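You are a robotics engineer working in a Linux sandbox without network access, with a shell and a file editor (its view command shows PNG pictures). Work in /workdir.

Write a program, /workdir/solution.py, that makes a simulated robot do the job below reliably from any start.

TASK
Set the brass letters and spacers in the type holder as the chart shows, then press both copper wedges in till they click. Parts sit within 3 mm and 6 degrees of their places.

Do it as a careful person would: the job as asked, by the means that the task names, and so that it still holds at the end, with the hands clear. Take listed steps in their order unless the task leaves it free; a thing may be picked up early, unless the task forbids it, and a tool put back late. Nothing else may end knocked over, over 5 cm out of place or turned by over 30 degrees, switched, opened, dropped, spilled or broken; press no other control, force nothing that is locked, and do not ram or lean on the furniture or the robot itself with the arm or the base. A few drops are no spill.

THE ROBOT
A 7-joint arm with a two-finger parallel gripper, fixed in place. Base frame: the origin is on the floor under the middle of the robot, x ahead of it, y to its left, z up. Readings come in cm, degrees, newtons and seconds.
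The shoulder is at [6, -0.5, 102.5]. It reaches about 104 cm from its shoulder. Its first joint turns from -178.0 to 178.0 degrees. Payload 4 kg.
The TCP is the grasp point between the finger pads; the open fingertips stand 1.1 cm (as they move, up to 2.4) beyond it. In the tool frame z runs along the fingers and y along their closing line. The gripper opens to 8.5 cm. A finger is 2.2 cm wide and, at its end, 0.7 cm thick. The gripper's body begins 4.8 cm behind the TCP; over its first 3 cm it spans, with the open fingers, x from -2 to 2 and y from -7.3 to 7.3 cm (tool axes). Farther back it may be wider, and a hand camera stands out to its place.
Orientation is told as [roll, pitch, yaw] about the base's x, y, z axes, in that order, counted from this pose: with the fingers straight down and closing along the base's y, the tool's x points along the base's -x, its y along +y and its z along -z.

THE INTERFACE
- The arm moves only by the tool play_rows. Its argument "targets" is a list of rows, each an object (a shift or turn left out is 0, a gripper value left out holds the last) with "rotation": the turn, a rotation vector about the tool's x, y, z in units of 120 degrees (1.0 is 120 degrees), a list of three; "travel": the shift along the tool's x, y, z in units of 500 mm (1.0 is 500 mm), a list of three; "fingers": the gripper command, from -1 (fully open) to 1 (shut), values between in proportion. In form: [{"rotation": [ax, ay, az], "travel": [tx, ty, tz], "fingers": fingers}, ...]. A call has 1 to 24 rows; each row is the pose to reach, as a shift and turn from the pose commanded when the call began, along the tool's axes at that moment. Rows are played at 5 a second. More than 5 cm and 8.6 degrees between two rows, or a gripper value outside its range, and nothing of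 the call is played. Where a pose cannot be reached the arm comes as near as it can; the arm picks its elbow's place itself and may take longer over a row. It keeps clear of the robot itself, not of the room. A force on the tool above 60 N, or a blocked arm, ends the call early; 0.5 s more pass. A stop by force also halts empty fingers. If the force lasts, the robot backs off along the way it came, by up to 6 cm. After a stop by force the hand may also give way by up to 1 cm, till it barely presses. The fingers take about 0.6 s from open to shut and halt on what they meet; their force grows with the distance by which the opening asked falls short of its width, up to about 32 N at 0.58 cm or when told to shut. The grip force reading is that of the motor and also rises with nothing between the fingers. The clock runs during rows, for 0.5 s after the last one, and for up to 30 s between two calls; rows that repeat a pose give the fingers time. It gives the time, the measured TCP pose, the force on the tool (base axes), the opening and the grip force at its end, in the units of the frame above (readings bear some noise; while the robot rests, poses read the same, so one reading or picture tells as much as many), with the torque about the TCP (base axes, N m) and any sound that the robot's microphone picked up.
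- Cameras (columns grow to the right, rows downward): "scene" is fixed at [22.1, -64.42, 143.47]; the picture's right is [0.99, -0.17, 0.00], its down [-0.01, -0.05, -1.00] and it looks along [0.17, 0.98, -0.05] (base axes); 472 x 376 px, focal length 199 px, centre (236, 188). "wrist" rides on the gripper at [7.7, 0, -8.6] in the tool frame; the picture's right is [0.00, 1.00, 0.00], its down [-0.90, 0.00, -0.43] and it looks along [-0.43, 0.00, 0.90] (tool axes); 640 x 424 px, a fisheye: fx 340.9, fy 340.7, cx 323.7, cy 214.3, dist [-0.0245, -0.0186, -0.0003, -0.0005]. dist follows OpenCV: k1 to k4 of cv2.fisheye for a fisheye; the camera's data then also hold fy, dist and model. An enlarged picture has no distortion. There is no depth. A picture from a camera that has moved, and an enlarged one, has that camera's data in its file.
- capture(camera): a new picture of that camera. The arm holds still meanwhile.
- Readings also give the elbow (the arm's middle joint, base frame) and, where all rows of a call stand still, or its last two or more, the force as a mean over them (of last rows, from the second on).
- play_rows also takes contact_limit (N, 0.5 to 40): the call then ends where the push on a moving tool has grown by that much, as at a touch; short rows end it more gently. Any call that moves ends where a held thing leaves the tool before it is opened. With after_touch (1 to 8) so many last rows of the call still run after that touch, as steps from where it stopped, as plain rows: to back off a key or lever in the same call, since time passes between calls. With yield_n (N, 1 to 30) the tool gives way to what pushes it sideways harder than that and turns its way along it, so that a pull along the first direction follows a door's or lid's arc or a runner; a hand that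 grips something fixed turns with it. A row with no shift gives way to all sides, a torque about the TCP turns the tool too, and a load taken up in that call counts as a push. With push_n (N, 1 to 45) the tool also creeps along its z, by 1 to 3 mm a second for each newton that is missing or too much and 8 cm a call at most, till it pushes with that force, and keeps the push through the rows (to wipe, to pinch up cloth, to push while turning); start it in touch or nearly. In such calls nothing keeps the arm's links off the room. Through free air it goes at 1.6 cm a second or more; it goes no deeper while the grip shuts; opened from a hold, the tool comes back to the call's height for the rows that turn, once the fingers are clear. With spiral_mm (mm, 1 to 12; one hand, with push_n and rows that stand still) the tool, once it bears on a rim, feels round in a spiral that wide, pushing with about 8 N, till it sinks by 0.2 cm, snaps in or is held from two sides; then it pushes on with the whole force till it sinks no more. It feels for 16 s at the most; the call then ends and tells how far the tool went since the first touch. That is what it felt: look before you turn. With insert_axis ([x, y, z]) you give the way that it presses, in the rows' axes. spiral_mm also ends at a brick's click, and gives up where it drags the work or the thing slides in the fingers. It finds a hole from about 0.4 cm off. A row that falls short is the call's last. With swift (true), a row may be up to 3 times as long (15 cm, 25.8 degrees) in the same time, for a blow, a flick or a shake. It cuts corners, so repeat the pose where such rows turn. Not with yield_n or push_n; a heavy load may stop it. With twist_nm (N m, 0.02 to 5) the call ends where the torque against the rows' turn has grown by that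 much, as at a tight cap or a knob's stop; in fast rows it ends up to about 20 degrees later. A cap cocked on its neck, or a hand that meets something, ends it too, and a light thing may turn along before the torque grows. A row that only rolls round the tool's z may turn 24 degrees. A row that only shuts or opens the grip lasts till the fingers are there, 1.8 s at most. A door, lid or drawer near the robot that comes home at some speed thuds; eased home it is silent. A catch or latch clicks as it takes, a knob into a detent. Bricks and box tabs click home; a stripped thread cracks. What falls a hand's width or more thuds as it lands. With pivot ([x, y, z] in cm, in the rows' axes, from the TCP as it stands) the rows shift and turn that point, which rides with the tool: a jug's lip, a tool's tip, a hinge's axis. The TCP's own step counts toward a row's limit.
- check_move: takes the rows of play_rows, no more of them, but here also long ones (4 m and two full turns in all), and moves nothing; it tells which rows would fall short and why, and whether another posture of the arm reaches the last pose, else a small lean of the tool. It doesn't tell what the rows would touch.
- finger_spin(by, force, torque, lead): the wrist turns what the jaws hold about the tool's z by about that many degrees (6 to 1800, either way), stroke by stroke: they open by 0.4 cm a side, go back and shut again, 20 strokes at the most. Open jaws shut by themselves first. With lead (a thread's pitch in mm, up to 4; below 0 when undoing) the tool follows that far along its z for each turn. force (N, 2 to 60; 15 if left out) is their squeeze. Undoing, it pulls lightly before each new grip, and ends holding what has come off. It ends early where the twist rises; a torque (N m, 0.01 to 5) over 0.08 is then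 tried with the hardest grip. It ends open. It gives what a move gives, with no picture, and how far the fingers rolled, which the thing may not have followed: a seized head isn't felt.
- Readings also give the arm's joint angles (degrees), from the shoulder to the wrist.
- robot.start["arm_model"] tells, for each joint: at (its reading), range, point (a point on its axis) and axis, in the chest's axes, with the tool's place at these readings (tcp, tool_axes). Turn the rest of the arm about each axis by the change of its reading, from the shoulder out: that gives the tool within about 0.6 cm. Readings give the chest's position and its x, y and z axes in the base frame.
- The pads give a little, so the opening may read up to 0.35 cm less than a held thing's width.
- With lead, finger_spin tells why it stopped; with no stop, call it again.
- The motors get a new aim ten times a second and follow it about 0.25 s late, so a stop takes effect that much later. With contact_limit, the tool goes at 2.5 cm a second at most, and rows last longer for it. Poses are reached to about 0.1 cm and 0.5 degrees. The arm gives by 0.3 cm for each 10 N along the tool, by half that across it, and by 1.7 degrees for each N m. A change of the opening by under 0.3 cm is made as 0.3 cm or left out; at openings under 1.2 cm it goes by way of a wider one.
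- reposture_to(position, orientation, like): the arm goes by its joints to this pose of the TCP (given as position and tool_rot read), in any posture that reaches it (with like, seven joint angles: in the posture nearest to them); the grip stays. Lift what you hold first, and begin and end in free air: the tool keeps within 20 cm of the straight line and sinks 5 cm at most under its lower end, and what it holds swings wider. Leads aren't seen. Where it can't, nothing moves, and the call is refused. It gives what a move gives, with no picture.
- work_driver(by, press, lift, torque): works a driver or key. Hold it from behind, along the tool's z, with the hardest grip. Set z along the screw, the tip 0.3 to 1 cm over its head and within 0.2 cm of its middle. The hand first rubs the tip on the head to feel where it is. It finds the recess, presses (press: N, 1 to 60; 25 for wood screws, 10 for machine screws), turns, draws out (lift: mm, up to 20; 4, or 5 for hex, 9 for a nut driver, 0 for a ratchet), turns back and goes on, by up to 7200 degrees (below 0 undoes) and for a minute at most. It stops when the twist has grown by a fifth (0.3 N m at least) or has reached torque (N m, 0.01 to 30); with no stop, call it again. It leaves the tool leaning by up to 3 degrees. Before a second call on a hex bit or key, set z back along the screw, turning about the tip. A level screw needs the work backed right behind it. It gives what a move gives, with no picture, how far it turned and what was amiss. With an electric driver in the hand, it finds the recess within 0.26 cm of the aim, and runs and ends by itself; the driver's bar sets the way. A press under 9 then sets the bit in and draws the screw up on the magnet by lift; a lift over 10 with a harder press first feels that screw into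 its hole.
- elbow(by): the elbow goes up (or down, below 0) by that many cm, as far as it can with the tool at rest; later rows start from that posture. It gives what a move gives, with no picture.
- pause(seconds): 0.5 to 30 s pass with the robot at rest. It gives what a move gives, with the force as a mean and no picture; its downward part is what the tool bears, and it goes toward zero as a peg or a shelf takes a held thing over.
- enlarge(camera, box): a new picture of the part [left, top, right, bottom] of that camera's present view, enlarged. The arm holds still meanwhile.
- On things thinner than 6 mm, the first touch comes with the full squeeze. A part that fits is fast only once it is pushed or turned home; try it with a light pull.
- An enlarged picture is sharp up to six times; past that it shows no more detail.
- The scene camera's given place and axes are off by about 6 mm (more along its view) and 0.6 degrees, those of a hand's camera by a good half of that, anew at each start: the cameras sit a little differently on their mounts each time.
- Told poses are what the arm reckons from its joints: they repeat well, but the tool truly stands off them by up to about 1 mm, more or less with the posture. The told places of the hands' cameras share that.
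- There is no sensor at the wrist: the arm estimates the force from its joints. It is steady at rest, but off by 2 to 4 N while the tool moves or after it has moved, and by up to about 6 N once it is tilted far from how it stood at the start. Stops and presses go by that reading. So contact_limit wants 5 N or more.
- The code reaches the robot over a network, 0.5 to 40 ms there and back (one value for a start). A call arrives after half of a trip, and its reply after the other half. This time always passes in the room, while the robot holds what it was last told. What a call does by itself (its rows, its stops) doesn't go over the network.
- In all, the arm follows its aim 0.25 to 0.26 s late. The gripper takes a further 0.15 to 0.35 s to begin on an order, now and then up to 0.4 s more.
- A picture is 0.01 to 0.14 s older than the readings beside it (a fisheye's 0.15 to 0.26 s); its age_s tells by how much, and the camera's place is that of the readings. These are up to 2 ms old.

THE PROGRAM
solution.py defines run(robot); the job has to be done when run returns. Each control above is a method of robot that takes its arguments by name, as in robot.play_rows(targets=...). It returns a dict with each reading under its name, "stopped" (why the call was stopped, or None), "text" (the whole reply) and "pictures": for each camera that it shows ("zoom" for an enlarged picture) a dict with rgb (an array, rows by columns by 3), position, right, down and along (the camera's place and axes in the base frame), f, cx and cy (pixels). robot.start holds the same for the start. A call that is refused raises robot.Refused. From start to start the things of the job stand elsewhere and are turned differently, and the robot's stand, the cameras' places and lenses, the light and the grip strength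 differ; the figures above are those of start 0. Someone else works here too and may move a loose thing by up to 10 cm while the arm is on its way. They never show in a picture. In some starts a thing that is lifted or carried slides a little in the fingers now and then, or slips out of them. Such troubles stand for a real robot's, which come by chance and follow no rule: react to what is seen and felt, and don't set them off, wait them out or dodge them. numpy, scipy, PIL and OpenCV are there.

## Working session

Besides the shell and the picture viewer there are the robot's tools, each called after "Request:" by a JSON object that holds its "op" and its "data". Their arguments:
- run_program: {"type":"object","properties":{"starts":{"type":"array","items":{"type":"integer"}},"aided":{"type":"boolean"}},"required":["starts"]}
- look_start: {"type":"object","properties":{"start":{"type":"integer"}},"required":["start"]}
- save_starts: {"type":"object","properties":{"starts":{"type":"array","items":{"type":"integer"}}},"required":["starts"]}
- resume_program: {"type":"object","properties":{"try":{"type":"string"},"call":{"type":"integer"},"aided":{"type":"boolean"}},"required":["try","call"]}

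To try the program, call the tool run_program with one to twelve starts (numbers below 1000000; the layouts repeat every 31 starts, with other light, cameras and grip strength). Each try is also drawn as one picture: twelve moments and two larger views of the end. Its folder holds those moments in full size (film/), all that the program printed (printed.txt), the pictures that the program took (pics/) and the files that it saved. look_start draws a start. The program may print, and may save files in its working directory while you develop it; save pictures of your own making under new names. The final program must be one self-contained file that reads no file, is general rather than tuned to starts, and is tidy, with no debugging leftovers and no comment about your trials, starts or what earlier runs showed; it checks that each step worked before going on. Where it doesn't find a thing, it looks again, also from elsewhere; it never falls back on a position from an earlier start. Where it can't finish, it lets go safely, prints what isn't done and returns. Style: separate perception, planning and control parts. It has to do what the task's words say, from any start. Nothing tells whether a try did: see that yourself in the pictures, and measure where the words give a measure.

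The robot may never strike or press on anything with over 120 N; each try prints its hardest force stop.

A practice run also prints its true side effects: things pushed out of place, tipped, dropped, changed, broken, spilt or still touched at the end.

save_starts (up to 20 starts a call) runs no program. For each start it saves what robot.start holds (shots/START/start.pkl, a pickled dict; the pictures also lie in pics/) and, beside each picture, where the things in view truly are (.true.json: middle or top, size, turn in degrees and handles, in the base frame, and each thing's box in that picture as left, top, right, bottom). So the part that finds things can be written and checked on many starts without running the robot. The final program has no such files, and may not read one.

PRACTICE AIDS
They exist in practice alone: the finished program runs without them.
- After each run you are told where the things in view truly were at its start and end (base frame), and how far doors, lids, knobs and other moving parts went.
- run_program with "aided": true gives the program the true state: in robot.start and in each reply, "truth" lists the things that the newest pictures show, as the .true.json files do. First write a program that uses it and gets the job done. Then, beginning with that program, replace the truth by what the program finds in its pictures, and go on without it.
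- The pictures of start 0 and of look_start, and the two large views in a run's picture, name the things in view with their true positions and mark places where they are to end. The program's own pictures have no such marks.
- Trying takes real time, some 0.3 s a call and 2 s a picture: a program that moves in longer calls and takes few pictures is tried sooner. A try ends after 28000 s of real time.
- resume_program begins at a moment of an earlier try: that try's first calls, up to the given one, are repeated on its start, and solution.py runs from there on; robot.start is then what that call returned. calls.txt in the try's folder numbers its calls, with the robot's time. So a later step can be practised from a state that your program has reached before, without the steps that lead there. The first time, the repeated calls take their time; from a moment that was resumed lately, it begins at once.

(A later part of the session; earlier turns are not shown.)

Request:
{"op": "run_program", "data": {"starts": [3,4,5,7,8,9]}}

```text
start 3: the program ran to its end; ended at 7343 s after 4680 calls; force stops 0; side effects: none; picture: runs/019_start3/film.png
truly, at the start (base frame, cm): type holder middle [43.2, 45.0, 89.5], turned -44.0 degrees; spacer middle [8.9, 63.0, 89.5], turned 135.0 degrees; letter d block middle [38.7, 64.9, 89.7], turned -66.0 degrees; letter n block middle [52.8, 19.4, 89.7], turned 175.0 degrees; letter a block middle [35.2, 72.4, 89.7], turned 69.0 degrees; letter h block middle [50.8, 29.9, 90.2], turned 18.0 degrees; spacer middle [41.7, 33.0, 89.5], turned -135.0 degrees; spacer middle [60.8, 28.2, 90.0], turned -17.0 degrees; letter e block middle [39.4, 36.9, 89.7], turned -129.0 degrees; letter a block middle [35.9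, 38.7, 89.7], turned 66.0 degrees; letter m block middle [14.4, 59.8, 89.7], turned -4.0 degrees; spacer middle [56.3, 23.6, 90.0], turned 137.0 degrees; copper wedge middle [25.7, 51.1, 89.3], turned 161.0 degrees; copper wedge middle [44.9, 26.7, 89.3], turned 163.0 degrees; type tray middle [59.5, 27.0, 88.9], turned -45.0 degrees; letter l block middle [58.9, 34.3, 90.2], turned -49.0 degrees
truly, at the end (base frame, cm): type holder middle [43.4, 44.7, 89.5], turned -46.0 degrees; spacer middle [41.1, 43.9, 90.5], turned 134.0 degrees; letter d block middle [37.3, 47.9, 90.7], turned -46.0 degrees; letter n block middle [40.6, 50.6, 90.7], turned 134.0 degrees; letter a block middle [38.5, 46.6, 90.7], turned -46.0 degrees; letter h block middle [43.2, 48.0, 90.7], turned -46.0 degrees; spacer middle [38.5, 52.9, 90.5], turned 134.0 degrees; spacer middle [44.2, 46.9, 90.5], turned -46.0 degrees; letter e block middle [36.4, 48.9, 90.7], turned -46.0 degrees; letter d block middle [39.5, 51.8, 90.7], turned -46.0 degrees; letter a block middle [41.9, 49.3, 90.7], turned -46.0 degrees; letter m block middle [40.0, 45.2, 90.7], turned -46.0 degrees; spacer middle [35.4, 49.9, 90.5], turned 134.0 degrees; copper wedge middle [45.4, 45.8, 90.5], turned 135.0 degrees; copper wedge middle [42.3, 42.8, 90.5], turned -46.0 degrees; setting chart middle [59.7, 49.8, 94.1], turned -45.0 degrees
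truly, parts that move: gauge lift key slides from 0 (shut) to 16 (open) mm: -0 at the start, -0 to -0 on the way, -0 at the end; gauge foot slides from 0 (shut) to 16 (open) mm: -0 at the start, -0 to -0 on the way, -0 at the end; top drawer slides from 0 (shut) to 475 (open) mm: 0 at the start, 0 to 0 on the way, 0 at the end; lever punch ram slides from 0 (shut) to 36 (open) mm: -0 at the start, -0 to -0 on the way, -0 at the end; hot stamping press ram slides from 0 (shut) to 65 (open) mm: -0 at the start, -0 to -0 on the way, -0 at the end; temperature dial turns from 0 (shut) to 120 (open) degrees: 0 at the start, 0 to 0 on the way, 0 at the end; burnishing wheel turns from 0 (shut) to 360 (open) degrees: 0 at the start, 0 to 0 on the way, 0 at the end; burnisher switch turns from 0 (shut) to 50 (open) degrees: -0 at the start, -0 to -0 on the way, -0 at the end
Both rows are set and both wedges have clicked.
setbacks ['[375 p107] SETBACK a part slipped out of the fingers', '[494 p117] SETBACK injected', '[739 p173] SETBACK injected', '[858 p218] SETBACK injected', '[934 p228] SETBACK injected', '[1087 p251] SETBACK injected', '[1169 p258] SETBACK injected', '[1254 p268] SETBACK a part is no longer where it was'] real 8097

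start 4: the program did not end by itself; ended at 5051 s after 4222 calls; force stops 0; side effects: none; picture: runs/019_start4/film.png
truly, at the start (base frame, cm): type holder middle [28.7, 37.5, 89.5], turned -29.0 degrees; spacer middle [-1.4, 66.3, 89.5], turned -143.0 degrees; letter d block middle [2.9, 60.9, 90.2], turned 49.0 degrees; letter n block middle [59.1, 16.0, 89.7], turned 146.0 degrees; letter a block middle [17.2, 63.9, 89.7], turned -118.0 degrees; letter h block middle [28.6, 23.7, 89.7], turned 163.0 degrees; spacer middle [41.9, 24.3, 90.0], turned 163.0 degrees; spacer middle [46.4, 11.2, 90.0], turned -112.0 degrees; letter e block middle [0.9, 69.7, 89.7], turned 49.0 degrees; letter d block middle [24.3, 28.0, 89.7], turned 65.0 degrees; letter a block middle [12.3, 60.4, 90.2], turned 123.0 degrees; letter m block middle [13.3, 66.9, 89.7], turned -114.0 degrees; spacer middle [60.6, 25.0, 89.5], turned 8.0 degrees; copper wedge middle [18.0, 32.7, 89.3], turned 58.0 degrees; copper wedge middle [46.2, 17.3, 89.8], turned 146.0 degrees; letter o block middle [12.0, 52.2, 90.2], turned 134.0 degrees
truly, at the end (base frame, cm): type holder middle [28.7, 37.5, 89.5], turned -29.0 degrees; spacer middle [19.5, 40.1, 90.5], turned 151.0 degrees; letter d block middle [22.0, 38.8, 90.7], turned -29.0 degrees; letter n block middle [24.3, 42.4, 90.7], turned 151.0 degrees; letter a block middle [26.0, 41.5, 90.7], turned -29.0 degrees; letter h block middle [27.5, 40.6, 90.7], turned 151.0 degrees; spacer middle [21.6, 43.9, 90.5], turned -29.0 degrees; spacer middle [28.9, 39.9, 90.5], turned -29.0 degrees; letter e block middle [20.7, 39.4, 90.7], turned -29.0 degrees; letter d block middle [22.9, 43.2, 90.7], turned -29.0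 degrees; letter a block middle [23.5, 37.9, 90.7], turned -29.0 degrees; letter m block middle [25.3, 37.0, 90.7], turned -29.0 degrees; spacer middle [26.8, 36.1, 90.5], turned 151.0 degrees; copper wedge middle [30.3, 39.1, 90.5], turned 151.0 degrees; copper wedge middle [28.2, 35.3, 90.5], turned -29.0 degrees; letter o block middle [12.0, 52.2, 90.2], turned 134.0 degrees
truly, parts that move: gauge lift key slides from 0 (shut) to 16 (open) mm: -0 at the start, -0 to -0 on the way, -0 at the end; gauge foot slides from 0 (shut) to 16 (open) mm: -0 at the start, -0 to -0 on the way, -0 at the end; top drawer slides from 0 (shut) to 475 (open) mm: 0 at the start, 0 to 0 on the way, 0 at the end; second drawer slides from 0 (shut) to 475 (open) mm: 0 at the start, 0 to 0 on the way, 0 at the end; burnishing wheel turns from 0 (shut) to 360 (open) degrees: 0 at the start, 0 to 0 on the way, 0 at the end; burnisher switch turns from 0 (shut) to 50 (open) degrees: -0 at the start, -0 to -0 on the way, -0 at the end; hot stamping press ram slides from 0 (shut) to 65 (open) mm: -0 at the start, -0 to -0 on the way, -0 at the end; temperature dial turns from 0 (shut) to 120 (open) degrees: 0 at the start, 0 to 0 on the way, 0 at the end
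Both rows are set and both wedges have clicked.

start 5: the program ran to its end; ended at 6211 s after 4180 calls; force stops 0; side effects: type spacer on the floor; picture: runs/019_start5/film.png
truly, at the start (base frame, cm): type holder middle [40.9, 44.7, 89.5], turned -45.0 degrees; spacer middle [37.2, 58.3, 89.5], turned 74.0 degrees; letter d block middle [30.4, 44.1, 89.7], turned 145.0 degrees; letter n block middle [41.4, 32.1, 89.7], turned -130.0 degrees; letter a block middle [19.2, 52.5, 89.7], turned 102.0 degrees; letter h block middle [52.5, 42.5, 89.7], turned -46.0 degrees; spacer middle [39.0, 36.3, 89.5], turned -54.0 degrees; letter e block middle [31.6, 71.3, 89.7], turned 72.0 degrees; letter d block middle [46.4, 49.8, 89.7], turned -86.0 degrees; letter a block middle [42.6, 65.6, 89.7], turned -6.0 degrees; letter m block middle [14.3, 71.7, 89.7], turned 40.0 degrees; spacer middle [59.8, 30.1, 90.0], turned 79.0 degrees; copper wedge middle [8.6, 76.9, 89.3], turned -34.0 degrees; copper wedge middle [53.3, 27.5, 89.8], turned 54.0 degrees; type tray middle [59.5, 27.0, 88.9], turned -45.0 degrees
truly, at the end (base frame, cm): type holder middle [40.9, 44.7, 89.5], turned -45.0 degrees; spacer middle [35.8, 52.8, 90.5], turned -45.0 degrees; letter d block middle [36.8, 51.8, 90.7], turned -45.0 degrees; letter n block middle [38.0, 50.6, 90.7], turned -45.0 degrees; letter a block middle [35.9, 46.6, 90.7], turned -45.0 degrees; letter h block middle [43.1, 33.8, 89.4], turned 51.0 degrees; spacer middle [32.7, 49.8, 90.5], turned -45.0 degrees; letter e block middle [33.7, 48.8, 90.7], turned -45.0 degrees; letter d block middle [34.8, 47.8, 90.7], turned -45.0 degrees; letter a block middle [39.3, 49.3, 90.7], turned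 -45.0 degrees; letter m block middle [37.4, 45.2, 90.7], turned -45.0 degrees; spacer middle [49.1, 43.7, 89.2], turned 75.0 degrees; copper wedge middle [8.6, 76.9, 89.3], turned -34.0 degrees; copper wedge middle [53.3, 27.5, 89.8], turned 54.0 degrees; setting chart middle [59.7, 49.8, 94.1], turned -45.0 degrees; letter l block middle [58.9, 34.3, 90.2], turned -49.0 degrees
truly, parts that move: gauge lift key slides from 0 (shut) to 16 (open) mm: -0 at the start, -0 to -0 on the way, -0 at the end; gauge foot slides from 0 (shut) to 16 (open) mm: -0 at the start, -0 to -0 on the way, -0 at the end; top drawer slides from 0 (shut) to 475 (open) mm: 0 at the start, 0 to 0 on the way, 0 at the end; second drawer slides from 0 (shut) to 475 (open) mm: 0 at the start, 0 to 0 on the way, 0 at the end; lever punch ram slides from 0 (shut) to 36 (open) mm: -0 at the start, -0 to -0 on the way, -0 at the end; temperature dial turns from 0 (shut) to 120 (open) degrees: 0 at the start, 0 to 0 on the way, 0 at the end; hot stamping press ram slides from 0 (shut) to 65 (open) mm: -0 at the start, -0 to -0 on the way, -0 at the end; hot press switch turns from 0 (shut) to 50 (open) degrees: -0 at the start, -0 to -0 on the way, -0 at the end
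Not done: H of row 1 is not set; spacer of row 1 is not set; wedge of row 1 is not set; the wedge of row 1 has not clicked; spacer of row 2 is not set; wedge of row 2 is not set; the wedge of row 2 has not clicked
setbacks ['[234 p62] SETBACK a part slipped out of the fingers', '[426 p118] SETBACK injected', '[602 p142] SETBACK injected', '[912 p184] SETBACK injected', '[1047 p197] SETBACK injected', '[3795 p1132] SETBACK a part is no longer where it was', '[4016 p1204] SETBACK injected', '[4471 p1367] SETBACK a part has slid too far in the fingers'] real 6787

start 7: the program ran to its end; ended at 5988 s after 4380 calls; force stops 0; side effects: none; picture: runs/019_start7/film.png
truly, at the start (base frame, cm): type holder middle [33.3, 33.4, 89.5], turned -93.0 degrees; spacer middle [21.8, 69.2, 89.5], turned -173.0 degrees; letter d block middle [9.8, 60.7, 89.7], turned 35.0 degrees; letter n block middle [47.2, 27.9, 89.7], turned 95.0 degrees; letter a block middle [17.8, 39.5, 89.7], turned -103.0 degrees; letter h block middle [68.9, 19.6, 89.7], turned -102.0 degrees; spacer middle [61.0, 12.4, 90.0], turned -29.0 degrees; spacer middle [45.6, 11.5, 89.5], turned -9.0 degrees; letter e block middle [1.2, 59.4, 89.7], turned -123.0 degrees; letter d block middle [43.8, 21.0, 89.7], turned 169.0 degrees; letter a block middle [51.0, 31.1, 89.7], turned 18.0 degrees; letter m block middle [30.0, 59.9, 89.7], turned 28.0 degrees; spacer middle [66.5, 9.0, 89.5], turned -152.0 degrees; copper wedge middle [34.6, 57.3, 89.3], turned 33.0 degrees; copper wedge middle [72.2, 16.7, 89.3], turned 7.0 degrees; letter o block middle [23.0, 49.7, 90.2], turned 133.0 degrees
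truly, at the end (base frame, cm): type holder middle [33.3, 37.2, 89.5], turned -93.0 degrees; spacer middle [35.9, 46.3, 90.5], turned -93.0 degrees; letter d block middle [31.5, 43.8, 90.7], turned -93.0 degrees; letter n block middle [35.8, 43.2, 90.7], turned 87.0 degrees; letter a block middle [35.7, 41.4, 90.7], turned -93.0 degrees; letter h block middle [35.6, 39.6, 90.7], turned -93.0 degrees; spacer middle [31.6, 46.6, 90.5], turned 87.0 degrees; spacer middle [35.5, 38.0, 90.5], turned 87.0 degrees; letter e block middle [31.6, 45.2, 90.7], turned -93.0 degrees; letter d block middle [35.8, 44.9, 90.7], turned -93.0 degrees; letter a block middle [31.5, 42.0, 90.7], turned -93.0 degrees; letter m block middle [31.3, 40.0, 90.7], turned -93.0 degrees; spacer middle [41.2, 30.9, 89.5], turned -139.0 degrees; copper wedge middle [34.6, 57.3, 89.3], turned 33.0 degrees; letter l block middle [55.4, 23.7, 90.2], turned -49.0 degrees; setting chart middle [56.2, 39.3, 94.1], turned -45.0 degrees
truly, parts that move: gauge lift key slides from 0 (shut) to 16 (open) mm: -0 at the start, -0 to -0 on the way, -0 at the end; top drawer slides from 0 (shut) to 475 (open) mm: 0 at the start, 0 to 0 on the way, 0 at the end; gauge foot slides from 0 (shut) to 16 (open) mm: -0 at the start, -0 to -0 on the way, -0 at the end
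Not done: wedge of row 1 is not set; the wedge of row 1 has not clicked; spacer of row 2 is not set; wedge of row 2 is not set; the wedge of row 2 has not clicked
setbacks ['[2531 p748] SETBACK injected', "[2999 p885] SETBACK the fingers didn't close on the part", '[4161 p1196] SETBACK injected', '[4634 p1327] SETBACK a part is no longer where it was', '[4813 p1388] SETBACK injected', '[6120 p1711] SETBACK injected', '[6300 p1777] SETBACK injected', '[6817 p1990] SETBACK injected'] real 7051

start 8: the program ran to its end; ended at 1825 s after 1117 calls; force stops 0; side effects: none; picture: runs/019_start8/film.png
truly, at the start (base frame, cm): type holder middle [36.3, 33.2, 89.5], turned -46.0 degrees; spacer middle [19.4, 69.5, 89.5], turned -149.0 degrees; letter d block middle [8.6, 65.5, 89.7], turned -136.0 degrees; letter n block middle [50.8, 6.5, 89.7], turned 2.0 degrees; letter a block middle [29.6, 59.7, 89.7], turned -126.0 degrees; letter h block middle [65.1, 7.8, 89.7], turned 99.0 degrees; spacer middle [57.6, 16.8, 90.0], turned 21.0 degrees; spacer middle [58.7, 21.1, 90.0], turned 48.0 degrees; letter e block middle [38.3, 54.3, 89.7], turned 123.0 degrees; letter d block middle [73.8, 17.9, 89.7], turned -88.0 degrees; letter a block middle [19.6, 54.5, 90.2], turned -153.0 degrees; letter m block middle [15.8, 51.9, 90.2], turned -35.0 degrees; spacer middle [38.0, 20.8, 89.5], turned -41.0 degrees; copper wedge middle [34.4, 47.2, 89.3], turned 61.0 degrees; copper wedge middle [50.8, 21.4, 89.8], turned -116.0 degrees; type tray middle [56.0, 16.4, 88.9], turned -45.0 degrees
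truly, at the end (base frame, cm): type holder middle [36.3, 33.2, 89.5], turned -46.0 degrees; spacer middle [28.3, 38.4, 90.5], turned -46.0 degrees; letter d block middle [32.3, 40.3, 90.7], turned -46.0 degrees; letter n block middle [33.5, 39.1, 90.7], turned -46.0 degrees; letter a block middle [31.4, 35.1, 90.7], turned -46.0 degrees; letter h block middle [36.1, 36.5, 90.7], turned 134.0 degrees; spacer middle [34.0, 32.4, 90.5], turned -46.0 degrees; spacer middle [37.1, 35.4, 90.5], turned -46.0 degrees; letter e block middle [29.2, 37.4, 90.7], turned -46.0 degrees; letter d block middle [30.2, 36.3, 90.7], turned -46.0 degrees; letter a block middle [34.8, 37.8, 90.7], turned -46.0 degrees; letter m block middle [32.8, 33.6, 90.7], turned -46.0 degrees; spacer middle [31.3, 41.3, 90.5], turned -46.0 degrees; copper wedge middle [38.2, 34.2, 90.5], turned -46.0 degrees; copper wedge middle [35.1, 31.3, 90.5], turned -46.0 degrees; letter o block middle [23.0, 49.7, 90.2], turned 133.0 degrees
truly, parts that move: gauge lift key slides from 0 (shut) to 16 (open) mm: -0 at the start, -0 to -0 on the way, -0 at the end; gauge foot slides from 0 (shut) to 16 (open) mm: -0 at the start, -0 to -0 on the way, -0 at the end; top drawer slides from 0 (shut) to 475 (open) mm: 0 at the start, 0 to 0 on the way, 0 at the end; lever punch ram slides from 0 (shut) to 36 (open) mm: -0 at the start, -0 to -0 on the way, -0 at the end; hot press switch turns from 0 (shut) to 50 (open) degrees: -0 at the start, -0 to -0 on the way, -0 at the end; temperature dial turns from 0 (shut) to 120 (open) degrees: 0 at the start, 0 to 0 on the way, 0 at the end; hot stamping press ram slides from 0 (shut) to 65 (open) mm: -0 at the start, -0 to -0 on the way, -0 at the end; burnisher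 switch turns from 0 (shut) to 50 (open) degrees: -0 at the start, -0 to -0 on the way, -0 at the end
Both rows are set and both wedges have clicked.
setbacks ['[394 p90] SETBACK injected', '[714 p161] SETBACK injected', '[808 p179] SETBACK injected', '[852 p189] SETBACK injected', '[910 p205] SETBACK injected', '[1136 p239] SETBACK injected', '[1478 p309] SETBACK injected'] real 2120

start 9: the program ran to its end; ended at 1800 s after 1355 calls; force stops 0; side effects: none; picture: runs/019_start9/film.png
truly, at the start (base frame, cm): type holder middle [39.4, 32.2, 89.5], turned -46.0 degrees; spacer middle [21.5, 49.9, 90.0], turned 54.0 degrees; letter d block middle [15.1, 64.5, 89.7], turned 44.0 degrees; letter n block middle [72.8, 15.2, 89.7], turned -152.0 degrees; letter a block middle [33.3, 60.4, 89.7], turned 117.0 degrees; letter h block middle [70.7, 5.9, 89.7], turned 160.0 degrees; spacer middle [52.7, 23.7, 89.5], turned -31.0 degrees; spacer middle [67.5, 13.0, 90.0], turned 70.0 degrees; letter e block middle [32.2, 54.1, 89.7], turned 34.0 degrees; letter d block middle [61.5, 4.3, 90.2], turned -68.0 degrees; letter a block middle [14.0, 58.4, 89.7], turned -99.0 degrees; letter m block middle [38.6, 50.9, 89.7], turned -99.0 degrees; spacer middle [32.1, 28.5, 89.5], turned 19.0 degrees; copper wedge middle [21.7, 35.1, 89.3], turned -68.0 degrees; copper wedge middle [46.0, 36.3, 89.3], turned -165.0 degrees; letter l block middle [58.9, 20.2, 90.2], turned -49.0 degrees
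truly, at the end (base frame, cm): type holder middle [39.4, 32.2, 89.5], turned -46.0 degrees; spacer middle [37.2, 31.4, 90.5], turned -46.0 degrees; letter d block middle [35.5, 39.3, 90.7], turned -46.0 degrees; letter n block middle [44.3, 30.7, 89.4], turned 124.0 degrees; letter a block middle [27.8, 44.8, 89.9], turned -142.0 degrees; letter h block middle [70.7, 5.9, 89.7], turned 160.0 degrees; spacer middle [31.4, 37.4, 90.5], turned -46.0 degrees; spacer middle [67.5, 13.0, 90.0], turned 70.0 degrees; letter e block middle [32.3, 36.4, 90.7], turned -46.0 degrees; letter d block middle [33.3, 35.4, 90.7], turned -46.0 degrees; letter a block middle [34.5, 34.1, 90.7], turned -46.0 degrees; letter m block middle [35.9, 32.7, 90.7], turned -46.0 degrees; spacer middle [34.5, 40.4, 90.5], turned -46.0 degrees; copper wedge middle [21.7, 35.1, 89.3], turned -68.0 degrees; copper wedge middle [46.0, 36.3, 89.3], turned -165.0 degrees; letter o block middle [26.2, 46.5, 90.2], turned 129.0 degrees
truly, parts that move: gauge foot slides from 0 (shut) to 16 (open) mm: -0 at the start, -0 to -0 on the way, -0 at the end; top drawer slides from 0 (shut) to 475 (open) mm: 0 at the start, 0 to 0 on the way, 0 at the end; gauge lift key slides from 0 (shut) to 16 (open) mm: -0 at the start, -0 to -0 on the way, -0 at the end; burnishing wheel turns from 0 (shut) to 360 (open) degrees: 0 at the start, 0 to 0 on the way, 0 at the end; burnisher switch turns from 0 (shut) to 50 (open) degrees: -0 at the start, -0 to -0 on the way, -0 at the end; hot stamping press ram slides from 0 (shut) to 65 (open) mm: -0 at the start, -0 to -0 on the way, -0 at the end; lever punch ram slides from 0 (shut) to 36 (open) mm: -0 at the start, -0 to -0 on the way, -0 at the end; lever punch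 lever turns from 0 (shut) to 90 (open) degrees: -0 at the start, -0 to -0 on the way, -0 at the end
Not done: N of row 1 is not set; A of row 1 is not set; H of row 1 is not set; spacer of row 1 is not set; wedge of row 1 is not set; the wedge of row 1 has not clicked; wedge of row 2 is not set; the wedge of row 2 has not clicked
setbacks ['[297 p74] SETBACK injected', '[2093 p607] SETBACK injected'] real 2265
```

```bash
cd /workdir; ls -la runs/019_start*/{log.txt,pics.pkl}; cat runs/019_start4/printed.txt | tail -5; for s in 3 5 7 8 9; do echo $s $(grep -c "exam" runs/019_start$s/log.txt) $(grep -c gone runs/019_start$s/log.txt) $(grep -c "] move" runs/019_start$s/log.txt) $(grep -c "no move" runs/019_start$s/log.txt); done; sed -n '1,6p;50,130p' runs/019_start9/log.txt | cut -c1-160
```

```text
-rw-r--r-- 1 agent agent    129635 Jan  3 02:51 runs/019_start3/log.txt
-rw-r--r-- 1 agent agent 879672183 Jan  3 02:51 runs/019_start3/pics.pkl
-rw-r--r-- 1 agent agent    106839 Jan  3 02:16 runs/019_start4/log.txt
-rw-r--r-- 1 agent agent 627023969 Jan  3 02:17 runs/019_start4/pics.pkl
-rw-r--r-- 1 agent agent     97777 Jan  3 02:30 runs/019_start5/log.txt
-rw-r--r-- 1 agent agent 898398495 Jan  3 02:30 runs/019_start5/pics.pkl
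-rw-r--r-- 1 agent agent    102891 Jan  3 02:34 runs/019_start7/log.txt
-rw-r--r-- 1 agent agent 707620868 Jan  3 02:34 runs/019_start7/pics.pkl
-rw-r--r-- 1 agent agent     29133 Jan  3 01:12 runs/019_start8/log.txt
-rw-r--r-- 1 agent agent 189784895 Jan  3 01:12 runs/019_start8/pics.pkl
-rw-r--r-- 1 agent agent     33306 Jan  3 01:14 runs/019_start9/log.txt
-rw-r--r-- 1 agent agent 268739539 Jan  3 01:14 runs/019_start9/pics.pkl
Both rows are set and both wedges have clicked.
3 655 924 37 0
5 307 1026 52 0
7 228 1374 38 0
8 71 121 33 0
9 73 404 10 15
[35 p8] cal [-0.2   0.04  0.2 ] [0.09 0.32 0.04] [36.44 35.25 90.48] -46.2
[43 p9] holder 0.85 [0.03 0.01 0.  ] 0.0
[49 p9] touch 0.02
[51 p9] cal [-0.18  0.05  0.19] [0.1  0.27 0.04] [36.44 35.25 90.5 ] -46.2
[59 p11] chart [['s', 'D', 'N', 'A', 'H', 's', 'w'], ['s', 'E', 'D', 'A', 'M', 's', 'w']]
[78 p17] trays [([ 23.  , -15.33,   0.  ]), 135), ([-29.33, -15.33,   0.  ]), 135)]
[239 p69] holder 0.88 [ 0.01 -0.01  0.  ] 0.0
[239 p69] seat sp 0.94 -0.00 -0.02 | D 0.32 +0.41 +0.26 | sp 0.44 +0.31 -0.42
[239 p69] move D [15.13 64.47 89.6 ] open 3.4 [-136.   -0.] None
[242 p70] track D 0.88 0.85
[253 p71] holder 0.86 [-0.01  0.03  0.  ] -0.1
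[255 p72] held D steady 0.74 slid 0.78 [-0.05  0.    0.  ] 0.0
[267 p72] in D 0 0 0 left 0.04
[270 p72] slide 0.08
[276 p73] holder 0.87 [-0.   -0.02  0.  ] 0.1
[277 p73] seat sp 0.93 -0.00 -0.01 | D 0.85 +0.06 +0.00 | N 0.26 +1.24 +0.02 | sp 0.63 +0.32 +0.58
[277 p73] move N [72.74 15.05 89.6 ] open 2.5 [-152.   15.] ([60.85, 13.59, 90.1 ]), [-76.,  15.]))
[280 p74] track N 0.83 0.88
[294 p74] INJECT N [7.22 2.42 0.  ]
[297 p74] SETBACK injected
[304 p76] holder 0.84 [0.03 0.   0.  ] 0.0
[304 p76] seat sp 0.88 -0.01 -0.01 | D 0.86 +0.06 +0.00 | N 0.25 +1.23 -0.11 | sp 0.47 +0.31 -0.42
[311 p78] exam brass 0.72 [ -0.42 -13.1    1.4 ] ('N', [44.25, 30.69, 89.4 ]), (-0.0), 43) 0.92 False
[311 p78]   head 0.02
[316 p79]   head 0.16
[322 p80]   head 0.04
[326 p81]   head 0.05
[341 p81] no move N [44.25 30.69 89.4 ]
[350 p82] gone steel [  1.98 -27.7    1.4 ] 0.5
[353 p83] gone steel [ -1.22 -28.1    1.4 ] 0.61
[355 p84] gone steel [ -4.42 -28.9    1.4 ] 0.58
[357 p85] gone steel [ -1.82 -28.5    1.4 ] 0.55
[359 p86] gone steel [  0.78 -28.5    1.4 ] 0.53
[362 p87] gone steel [  3.38 -28.7    1.4 ] 0.54
[364 p88] gone steel [  6.18 -28.9    1.4 ] 0.56
[367 p89] gone steel [  9.18 -28.9    1.4 ] 0.54
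[369 p90] gone steel [ 12.18 -28.7    1.4 ] 0.55
[371 p91] gone steel [ 15.18 -28.7    1.4 ] 0.56
[374 p92] gone steel [ 17.98 -28.7    1.4 ] 0.59
[376 p93] gone steel [ 20.78 -28.7    1.4 ] 0.59
[379 p94] gone steel [ 17.18 -28.3    1.4 ] 0.73
[381 p95] gone steel [ 19.98 -28.7    1.4 ] 0.6
[383 p96] gone steel [ 22.58 -28.9    1.4 ] 0.57
[385 p97] gone steel [ 16.58 -28.3    1.4 ] 0.72
[388 p98] gone steel [ 19.38 -28.5    1.4 ] 0.58
[390 p99] gone steel [ 21.98 -28.9    1.4 ] 0.59
[392 p100] gone steel [ 18.58 -28.3    1.4 ] 0.7
[394 p101] gone steel [ 21.18 -28.7    1.4 ] 0.6
[397 p102] gone steel [ 15.18 -28.1    1.4 ] 0.73
[399 p103] gone steel [ 17.98 -28.7    1.4 ] 0.57
[402 p104] gone steel [ 20.58 -28.7    1.4 ] 0.58
[406 p106] exam steel 0.54 [ 25.38 -28.9    1.4 ] ('spacer', [50.76,  1.32, 89.2 ]), (-0.0), -45) 0.53 False
[410 p107] gone steel [ 25.38 -28.9    1.4 ] 0.54
[413 p108] gone steel [ 17.18 -28.3    1.4 ] 0.72
[415 p109] gone steel [ 19.98 -28.7    1.4 ] 0.59
[418 p110] gone steel [ 13.98 -28.1    1.4 ] 0.75
[420 p111] gone steel [ 16.58 -28.9    1.4 ] 0.57
[422 p112] gone steel [ 19.38 -28.9    1.4 ] 0.58
[424 p113] gone steel [ 21.98 -28.9    1.4 ] 0.53
[426 p114] gone steel [ 15.98 -28.3    1.4 ] 0.71
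[428 p115] gone steel [ 18.78 -28.7    1.4 ] 0.57
[430 p116] gone steel [ 21.58 -28.9    1.4 ] 0.58
[432 p117] gone steel [ 18.18 -28.3    1.4 ] 0.7
[434 p118] gone steel [ 20.78 -28.7    1.4 ] 0.58
[437 p119] gone steel [ 14.78 -28.1    1.4 ] 0.73
[439 p120] gone steel [ 17.38 -28.9    1.4 ] 0.56
[441 p121] gone steel [ 20.18 -28.9    1.4 ] 0.58
[444 p122] gone steel [ 22.78 -28.9    1.4 ] 0.51
[446 p123] gone steel [ 16.78 -28.3    1.4 ] 0.71
[461 p123] no move N [44.25 30.69 89.4 ]
[471 p124] gone steel [ 19.58 -28.7    1.4 ] 0.59
[473 p125] gone steel [ 22.18 -28.9    1.4 ] 0.58
[475 p126] gone steel [ 18.78 -28.3    1.4 ] 0.69
[478 p127] gone steel [ 21.38 -28.7    1.4 ] 0.59
[480 p128] gone steel [ 17.78 -28.3    1.4 ] 0.72
[483 p129] gone steel [ 20.58 -28.7    1.4 ] 0.59
[485 p130] gone steel [ 15.18 -28.1    1.4 ] 0.74
[487 p131] gone steel [ 17.98 -28.5    1.4 ] 0.57
[490 p132] gone steel [ 20.78 -28.7    1.4 ] 0.6
[492 p133] gone steel [ 17.18 -28.3    1.4 ] 0.73
[494 p134] gone steel [ 19.98 -28.5    1.4 ] 0.57
[498 p136] exam steel 0.57 [ 24.78 -28.9    1.4 ] ('spacer', [51.44,  2.38, 89.4 ]), (-0.0), -46) 0.48 False
[501 p137] gone steel [ 24.78 -28.9    1.4 ] 0.57
[504 p138] gone steel [ 16.58 -28.1    1.4 ] 0.72
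[506 p139] gone steel [ 19.38 -28.5    1.4 ] 0.56
[509 p140] gone steel [ 21.98 -28.7    1.4 ] 0.59
[511 p141] gone steel [ 15.98 -28.3    1.4 ] 0.73
```

```bash
cd /workdir && cat > dev/show.sh <<'EOF'
#!/bin/bash
# condensed log of a run
grep -v "gone steel\|exam1 steel\|\] holder 0.[789]\|\] track\|\] slide\|\] held\|\] seat\|\] down\|exam steel.* 0\.[0-5][0-9]* False\|exam steel.*None\|in [A-Za-z]* 0 0 0 left 0.[0-2]" runs/$1/log.txt | sed 's/\] move/] MOVE/; s/  */ /g' | cut -c1-${2:-150}
EOF
chmod +x dev/show.sh; dev/show.sh 019_start8 | sed -n '/INJECT/,$p' | head -150
```

```text
[391 p90] INJECT A [ 3.81 -3.81 0. ]
[394 p90] SETBACK injected
[407 p94] exam1 brass 0.72 [ -3.34 -21.57 1.4 ] 0.89
[439 p96] tumbled A [33.16 31.02 91.59] [-0.01 0. 1. ] 0.88
[439 p96] exam brass 0.72 [ -2.94 -21.57 1.4 ] ('A', [33.14, 31.04, 91.65]), (1.0), 134) 0.88 False
[455 p98] exam steel 0.53 [ -4.4 -28.6 1.4] ('spacer', [27.02, 26.97, 89.45]), (-0.0), -31) 0.64 False
[537 p132] exam steel 0.53 [ -4. -28.4 1.4] ('spacer', [27.6 , 26.46, 89.25]), (0.0), -32) 0.63 False
[545 p135] exam steel 0.62 [ -7.4 -28.6 1.4] ('spacer', [24.68, 28.21, 89.25]), (0.0), -27) 0.63 False
[556 p139] exam steel 0.58 [ -4.4 -29. 1.4] ('spacer', [27.47, 26.67, 89.55]), (-1.0), 136) 0.67 False
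[564 p142] exam steel 0.48 [ -8.2 -28.6 1.4] ('spacer', [23.9 , 28.56, 89.25]), (-0.0), -26) 0.65 False
[573 p145] exam steel 0.67 [-11.46 -28.48 1.4 ] ('spacer', [22.43, 31.98, 89.55]), (-1.0), 45) 0.69 False
[583 p148] MOVE A [33.14 31.04 91.65] open 3.4 [-46. -0.] None
[624 p152] MOVE H [65.13 7.79 89.65] open 3.4 [-261. -0.] None
[660 p156] MOVE spacer [58.77 21.08 90.05] open 3.4 [-132. -0.] None
[699 p160] MOVE spacer [57.71 16.78 90.05] open 3.4 [-159. -0.] None
[712 p161] INJECT spacer [ 6.75 -1.11 0. ]
[714 p161] SETBACK injected
[714 p161] reposture [105. 40.8 67. 95.3 -7.3 65.2 -85.3] [ 65.43 27.63 0. 93.79 30.17 72.05 -122.06]
[731 p165] exam steel 0.72 [ 2.24 -22.21 1.4 ] ('spacer', [36.26, 26.34, 89.25]), (0.0), 19) 0.83 False
[731 p165] head 0.33
[756 p175] MOVE spacer [19.54 69.55 89.55] open 3.4 [-149. 15.] ([16.95, 57.45, 90.05]), [-11., 15.]))
[788 p178] exam steel 1.0 [-33.25 -14.43 1.4 ] ('spacer', [16.99, 57.44, 90.06]), (1.0), 169) 0.91 False
[788 p178] head 0.26
[788 p178] MOVE spacer [16.99 57.44 90.06] open 3.4 [-191. -0.] None
[806 p179] INJECT spacer [10.08 -0.11 0. ]
[808 p179] SETBACK injected
[818 p183] exam steel 0.6 [ 4.63 -21.54 1.4 ] ('spacer', [38.66, 25.37, 89.55]), (-1.0), 3) 0.79 False
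[818 p183] head 0.26
[828 p187] reposture [ -9.2 18.3 -63. 105.8 17.9 66.8 -19.8] [ 40.29 8.7 0. 107.24 0.22 64.06 -0.39]
[837 p188] MOVE spacer [38.66 25.37 89.55] open 2.5 [-177. -0.] ([46.67, 32.02, 89.55]), [-82., -0.]))
[849 p189] INJECT spacer [12.65 0.86 0. ]
[852 p189] SETBACK injected
[863 p193] exam steel 0.73 [ 3.15 -14.35 1.4 ] ('spacer', [42.59, 31.13, 89.25]), (0.0), -83) 0.85 False
[863 p193] head 0.2
[866 p194] head 0.43
[879 p200] exam steel 0.44 [ 0.75 -28.75 1.4 ] ('spacer', [30.72, 23.52, 89.55]), (1.0), 141) 0.62 False
[892 p204] MOVE spacer [42.59 31.13 89.25] open 2.5 [-173. -0.] ([46.67, 32.02, 89.25]), [-52., 0.]))
[908 p205] INJECT spacer [-13.04 0.26 -2. ]
[910 p205] SETBACK injected
[939 p211] tumbled spacer [24.68 45.82 90.19] [-1. -0. 0.01] 0.89
[939 p211] exam steel 0.8 [-19.52 -16.75 1.4 ] ('spacer', [24.68, 45.82, 90.19]), (0.0), 54) 0.89 True
[949 p213] exam steel 0.45 [-18.32 -27.95 1.4 ] ('spacer', [17.53, 36.57, 89.55]), (-1.0), 135) 0.7 False
[958 p216] exam steel 0.56 [-15.26 -28.28 1.4 ] ('spacer', [19.7 , 34.34, 89.45]), (0.0), -45) 0.66 False
[967 p219] exam steel 0.58 [-18.86 -28.08 1.4 ] ('spacer', [17.12, 37.27, 89.55]), (-1.0), 45) 0.67 False
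[975 p222] exam steel 0.55 [-22.12 -28.35 1.4 ] ('spacer', [14.1 , 38.48, 89.45]), (0.0), -7) 0.65 False
[982 p224] MOVE spacer [24.68 45.82 90.19] open 3.4 [-36. 57.] ([21.2 , 55.33, 90.05]), [-15., -33.]))
[1009 p227] exam steel 1.0 [-28.77 -12.74 1.4 ] ('spacer', [21.34, 55.26, 90.05]), (1.0), 165) 0.9 False
[1009 p227] head 0.21
[1009 p227] MOVE spacer [21.34 55.26 90.05] open 3.4 [-195. -0.] None
[1043 p231] MOVE E [38.36 54.38 89.65] open 2.1 [-147. 25.] ([38.18, 42.62, 89.65]), [-37., 25.]))
[1070 p232] reposture [ 12.1 49.4 -54.8 72.3 14.1 73.4 84.6] [ 37.89 38.32 0. 73.6 -24.78 76.2 113. ]
[1078 p234] exam brass 1.0 [-8.04 -9.13 1.4 ] ('E', [38.15, 42.65, 89.65]), (1.0), -127) 0.87 False
[1078 p234] MOVE E [38.15 42.65 89.65] open 3.4 [-127. -0.] None
[1114 p238] MOVE D [73.85 17.87 89.64] open 3.1 [-178. 15.] ([59.41, 15.06, 90.15]), [-74., 15.]))
[1133 p239] INJECT D [ 4.07 -1.26 0. ]
[1136 p239] SETBACK injected
[1152 p243] exam1 brass 0.83 [ -6.34 -19.96 1.4 ] 0.82
[1195 p245] tumbled D [32.11 34.34 90.76] [ 0.68 -0.74 -0.01] 0.87
[1195 p245] exam brass 0.83 [ -5.94 -19.76 1.4 ] ('D', [32.11, 34.34, 90.76]), (-0.0), 44) 0.87 True
[1215 p247] exam steel 0.51 [ -2.85 -28.35 1.4 ] ('spacer', [28.26, 25.72, 89.45]), (-0.0), -34) 0.65 False
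[1287 p277] exam steel 0.4 [ -0.45 -28.75 1.4 ] ('spacer', [29.75, 24.26, 89.45]), (-0.0), -38) 0.63 False
[1295 p280] exam steel 0.53 [ -4.05 -28.35 1.4 ] ('spacer', [27.62, 26.49, 89.25]), (0.0), -32) 0.62 False
[1305 p283] exam steel 0.62 [ -7.45 -28.55 1.4 ] ('spacer', [24.96, 28.94, 89.45]), (0.0), -27) 0.67 False
[1313 p286] exam steel 0.63 [-10.85 -28.55 1.4 ] ('spacer', [23.04, 31.83, 89.25]), (0.0), 45) 0.6 False
[1330 p292] exam steel 0.61 [-17.94 -28.16 1.4 ] ('spacer', [17.79, 36.25, 89.25]), (-0.0), -45) 0.65 False
[1346 p297] MOVE D [32.11 34.34 90.76] open 3.3 [-136. -0.] ([46.67, 32.02, 89.3 ]), [-82., 47.]))
[1380 p301] exam brass 1.0 [ 5.69 -10.82 1.4 ] ('D', [46.76, 31.97, 89.29]), (0.0), -83) 0.84 False
[1380 p301] head 0.36
[1380 p301] MOVE D [46.76 31.97 89.29] open 3.4 [ 7. -33.] ([46.67, 32.02, 89.65]), [-52., 57.]))
[1415 p304] exam brass 1.0 [ 5.7 -10.39 1.4 ] ('D', [46.78, 32.02, 89.65]), (1.0), 128) 0.87 False
[1415 p304] MOVE D [46.78 32.02 89.65] open 3.4 [-52. -0.] None
[1461 p308] MOVE A [29.66 59.71 89.64] open 3.6 [-216. -0.] ([21.2 , 55.33, 90.15]), [-15., -0.]))
[1475 p309] INJECT A [-1.33 -2.67 0. ]
[1478 p309] SETBACK injected
[1494 p313] exam1 brass 0.9 [ -6.16 -19.36 1.4 ] 0.92
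[1550 p315] tumbled M [33.2 35.01 91.39] [-1. -0. 0.] 0.93
[1554 p315] exam brass 0.9 [ -5.16 -18.56 1.4 ] ('A', [33.18, 35.03, 91.52]), (0.0), 59) 0.93 False
[1554 p315] head 0.38
[1582 p319] exam steel 0.52 [-11.65 -28.75 1.4 ] ('spacer', [22.24, 31.87, 89.55]), (-1.0), 135) 0.67 False
[1597 p324] exam steel 0.58 [ -2.05 -28.95 1.4 ] ('spacer', [29.26, 25.15, 89.55]), (-1.0), 43) 0.61 False
[1606 p327] exam steel 0.5 [ -5.85 -28.55 1.4 ] ('spacer', [26.49, 27.97, 89.55]), (-1.0), 45) 0.65 False
[1615 p330] exam steel 0.62 [ -9.45 -28.55 1.4 ] ('spacer', [23.34, 29.98, 89.45]), (0.0), -24) 0.65 False
[1626 p334] exam steel 0.57 [-12.85 -28.35 1.4 ] ('spacer', [21.3 , 32.71, 89.45]), (-0.0), -45) 0.6 False
[1634 p337] exam steel 0.65 [-17.76 -27.96 1.4 ] ('spacer', [18.03, 36.11, 89.55]), (-1.0), 134) 0.7 False
[1639 p338] MOVE A [33.18 35.03 91.52] open 2.5 [-31. -0.] ([46.67, 32.02, 89.52]), [-52., 0.]))
[1675 p342] exam brass 1.0 [ 5.52 -10.82 1.4 ] ('A', [46.68, 31.99, 89.52]), (0.0), 38) 0.85 False
[1675 p342] head 0.01
[1680 p343] head 0.33
[1681 p343] MOVE A [46.68 31.99 89.52] open 3.4 [-52. 57.] ([46.67, 32.02, 89.65]), [-52., -33.]))
[1711 p346] exam brass 1.0 [ 5.66 -10.45 1.4 ] ('A', [46.69, 31.99, 89.65]), (1.0), 128) 0.87 False
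[1711 p346] MOVE A [46.69 31.99 89.65] open 3.4 [-52. -0.] None
[1749 p350] MOVE M [15.89 51.98 90.14] open 3.4 [-215. -0.] None
[1786 p354] MOVE spacer [36.26 26.34 89.25] open 3.4 [-251. -28.] ([54.11, 16.11, 90.05]), [-72., 62.]))
[1821 p357] exam steel 1.0 [ 21.79 -17.37 1.4 ] ('spacer', [54.18, 16.15, 90.05]), (1.0), 108) 0.91 False
[1822 p357] head 0.32
[1822 p357] MOVE spacer [54.18 16.15 90.05] open 3.4 [-252. -0.] None
[1865 p361] MOVE wedge [34.51 47.25 89.35] open 3.4 [-119. -0.] ([31.81, 46.86, 89.35]), [-239., -0.]))
[1888 p362] reposture [ 90.5 43.3 57.7 76.7 -36.4 79.2 -92.7] [ 61.06 34.63 0. 75.28 -0.24 70.07 -120.08]
[1897 p364] exam copper 1.0 [-15.53 -10.84 1.4 ] ('wedge', [31.81, 46.86, 89.34]), (-0.0), -149) 0.87 False
[1897 p364] head 0.24
[1898 p364] MOVE wedge [31.81 46.86 89.34] open 3.4 [-59. -33.] ([31.81, 46.86, 89.55]), [-209., 57.]))
[1932 p367] exam copper 1.0 [-15.51 -10.76 1.4 ] ('wedge', [31.89, 46.88, 89.55]), (1.0), 151) 0.9 False
[1932 p367] head 0.35
[1932 p367] MOVE wedge [31.89 46.88 89.55] open 3.4 [-29. -0.] None
[1988 p372] press 14 0 0.11
[1992 p372] > 1702.9 heard: snap
[1992 p372] press 22 1 0.01
[2000 p373] MOVE wedge [50.94 21.41 89.85] open 3.6 [-25. -0.] ([51.99, 18.23, 89.85]), [-98., -0.]))
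[2031 p376] exam copper 1.0 [ 18.97 -17.02 1.4 ] ('wedge', [52. , 18.32, 89.85]), (-0.0), 81) 0.93 False
[2031 p376] head 0.14
[2034 p377] head 0.26
[2034 p377] MOVE wedge [52. 18.32 89.85] open 3.4 [-189. -28.] ([51.99, 18.23, 90.05]), [-68., 62.]))
[2065 p380] exam copper 1.0 [ 18.8 -17.21 1.4 ] ('wedge', [52.05, 18.25, 90.05]), (1.0), 112) 0.93 False
[2065 p380] head 0.33
[2065 p380] MOVE wedge [52.05 18.25 90.05] open 3.4 [-248. -0.] None
[2112 p385] > 1816.4 heard: snap
[2112 p385] press 14 2 -0.01
```

```bash
cd /workdir && ls && ls runs | tail -30 && du -sh runs && wc -l src/*.py && cat dev/show.sh dev/build.sh dev/trace.py dev/inject.py
```

```text
dev
pics
runs
shots
solution.py
src
start0
tmp
009_start34
009_start36
009_start38
010_start31
010_start32
010_start35
010_start37
010_start39
010_start40
010_start41
010_start42
011_start37
012_start37
013_start37
014_start37
015_start33
015_start37
015_start41
016_start6
017_start6
018_start0
018_start1
018_start2
018_start3
019_start3
019_start4
019_start5
019_start7
019_start8
019_start9
8.3G	runs
   155 src/a1_model.py
   218 src/a2_things.py
   216 src/b1_view.py
   212 src/b2_find.py
   154 src/b3_parts.py
   120 src/b4_check.py
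   425 src/c_plan.py
   170 src/d_control.py
   646 src/e_job.py
  2316 total
#!/bin/bash
# condensed log of a run
grep -v "gone steel\|exam1 steel\|\] holder 0.[789]\|\] track\|\] slide\|\] held\|\] seat\|\] down\|exam steel.* 0\.[0-5][0-9]* False\|exam steel.*None\|in [A-Za-z]* 0 0 0 left 0.[0-2]" runs/$1/log.txt | sed 's/\] move/] MOVE/; s/  */ /g' | cut -c1-${2:-150}
#!/bin/bash
cd /workdir && cat src/*.py dev/trace.py $1 > solution.py && python3 dev/lint.py solution.py; python3 -c "import ast;ast.parse(open('/workdir/solution.py').read())" && wc -l solution.py


import pickle, time
SEAT = []
np.set_printoptions(suppress=True, precision=2, linewidth=170)
LOG, PICS = [], []
T0 = time.time()
def TRACE(*a):
    LOG.append('[%d p%d] ' % (time.time() - T0, len(PICS)) + ' '.join(str(x) for x in a).replace('array(', '').replace('np.float64', ''))
def KEEP(picture, arm, error):
    PICS.append(dict(pic={k: (cv2.imencode('.png', v)[1] if k == 'rgb' else v) for k, v in picture.items()}, tool=(arm.tool.p, arm.tool.R), width=arm.width, error=error.copy()))
_run = run
def run(robot):
    try:
        _run(robot)
    finally:
        open('log.txt', 'w').write('\n'.join(LOG))
        pickle.dump(PICS, open('pics.pkl', 'wb'))
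        print('setbacks', [l[:70] for l in LOG if 'SETBACK' in l][:8], 'real', int(time.time() - T0))

_RNG = np.random.default_rng(int(time.time() * 1000) % 100000)
_LEFT = [7]
_pick = Handler.pick
def pick(self, spot, move, trusting):
    _pick(self, spot, move, trusting)
    b, arm = self.bench, self.arm
    if _LEFT[0] <= 0 or _RNG.random() > 0.33:
        return
    _LEFT[0] -= 1
    r = _RNG.random()
    if r < 0.65:
        p = b.holder((_RNG.uniform(-7.5, 8), _RNG.uniform(-4.5, 4.5), 0))
    elif r < 0.85 and b.trays:
        t = b.trays[_RNG.integers(len(b.trays))]
        a = _RNG.uniform(-1, 1); s = np.sign(t.local(b.holder.p)[0])
        p = t((s * (9.6 + _RNG.uniform(-1, 1)), a * 6, 0))
    else:
        p = b.holder((_RNG.uniform(8, 15), _RNG.uniform(-1.5, 1.5), 0))
    yaw = self.planner.reach.facing(p) + _RNG.uniform(-90, 90) if _RNG.random() < 0.5 else b.holder.yaw + 180 * _RNG.integers(2) + _RNG.normal() * 8
    tool = tool_pose((*p[:2], b.floor), yaw, _RNG.choice([0, 0, 15, 30]))
    tool = tool.shifted((p - tool(arm.load.pose.p)) * (1, 1, 0))
    if self.pilot.travel(self.planner.hover(tool, arm.gap, arm.load)):
        TRACE("INJECT", arm.load.kind.name, b.holder.local(p))
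        arm.open_to(round(arm.gap + 0.9, 1))
        arm.opening = 0.0
        arm.play([arm.tool] * 3)
        raise Dropped("injected")
Handler.pick = pick
```

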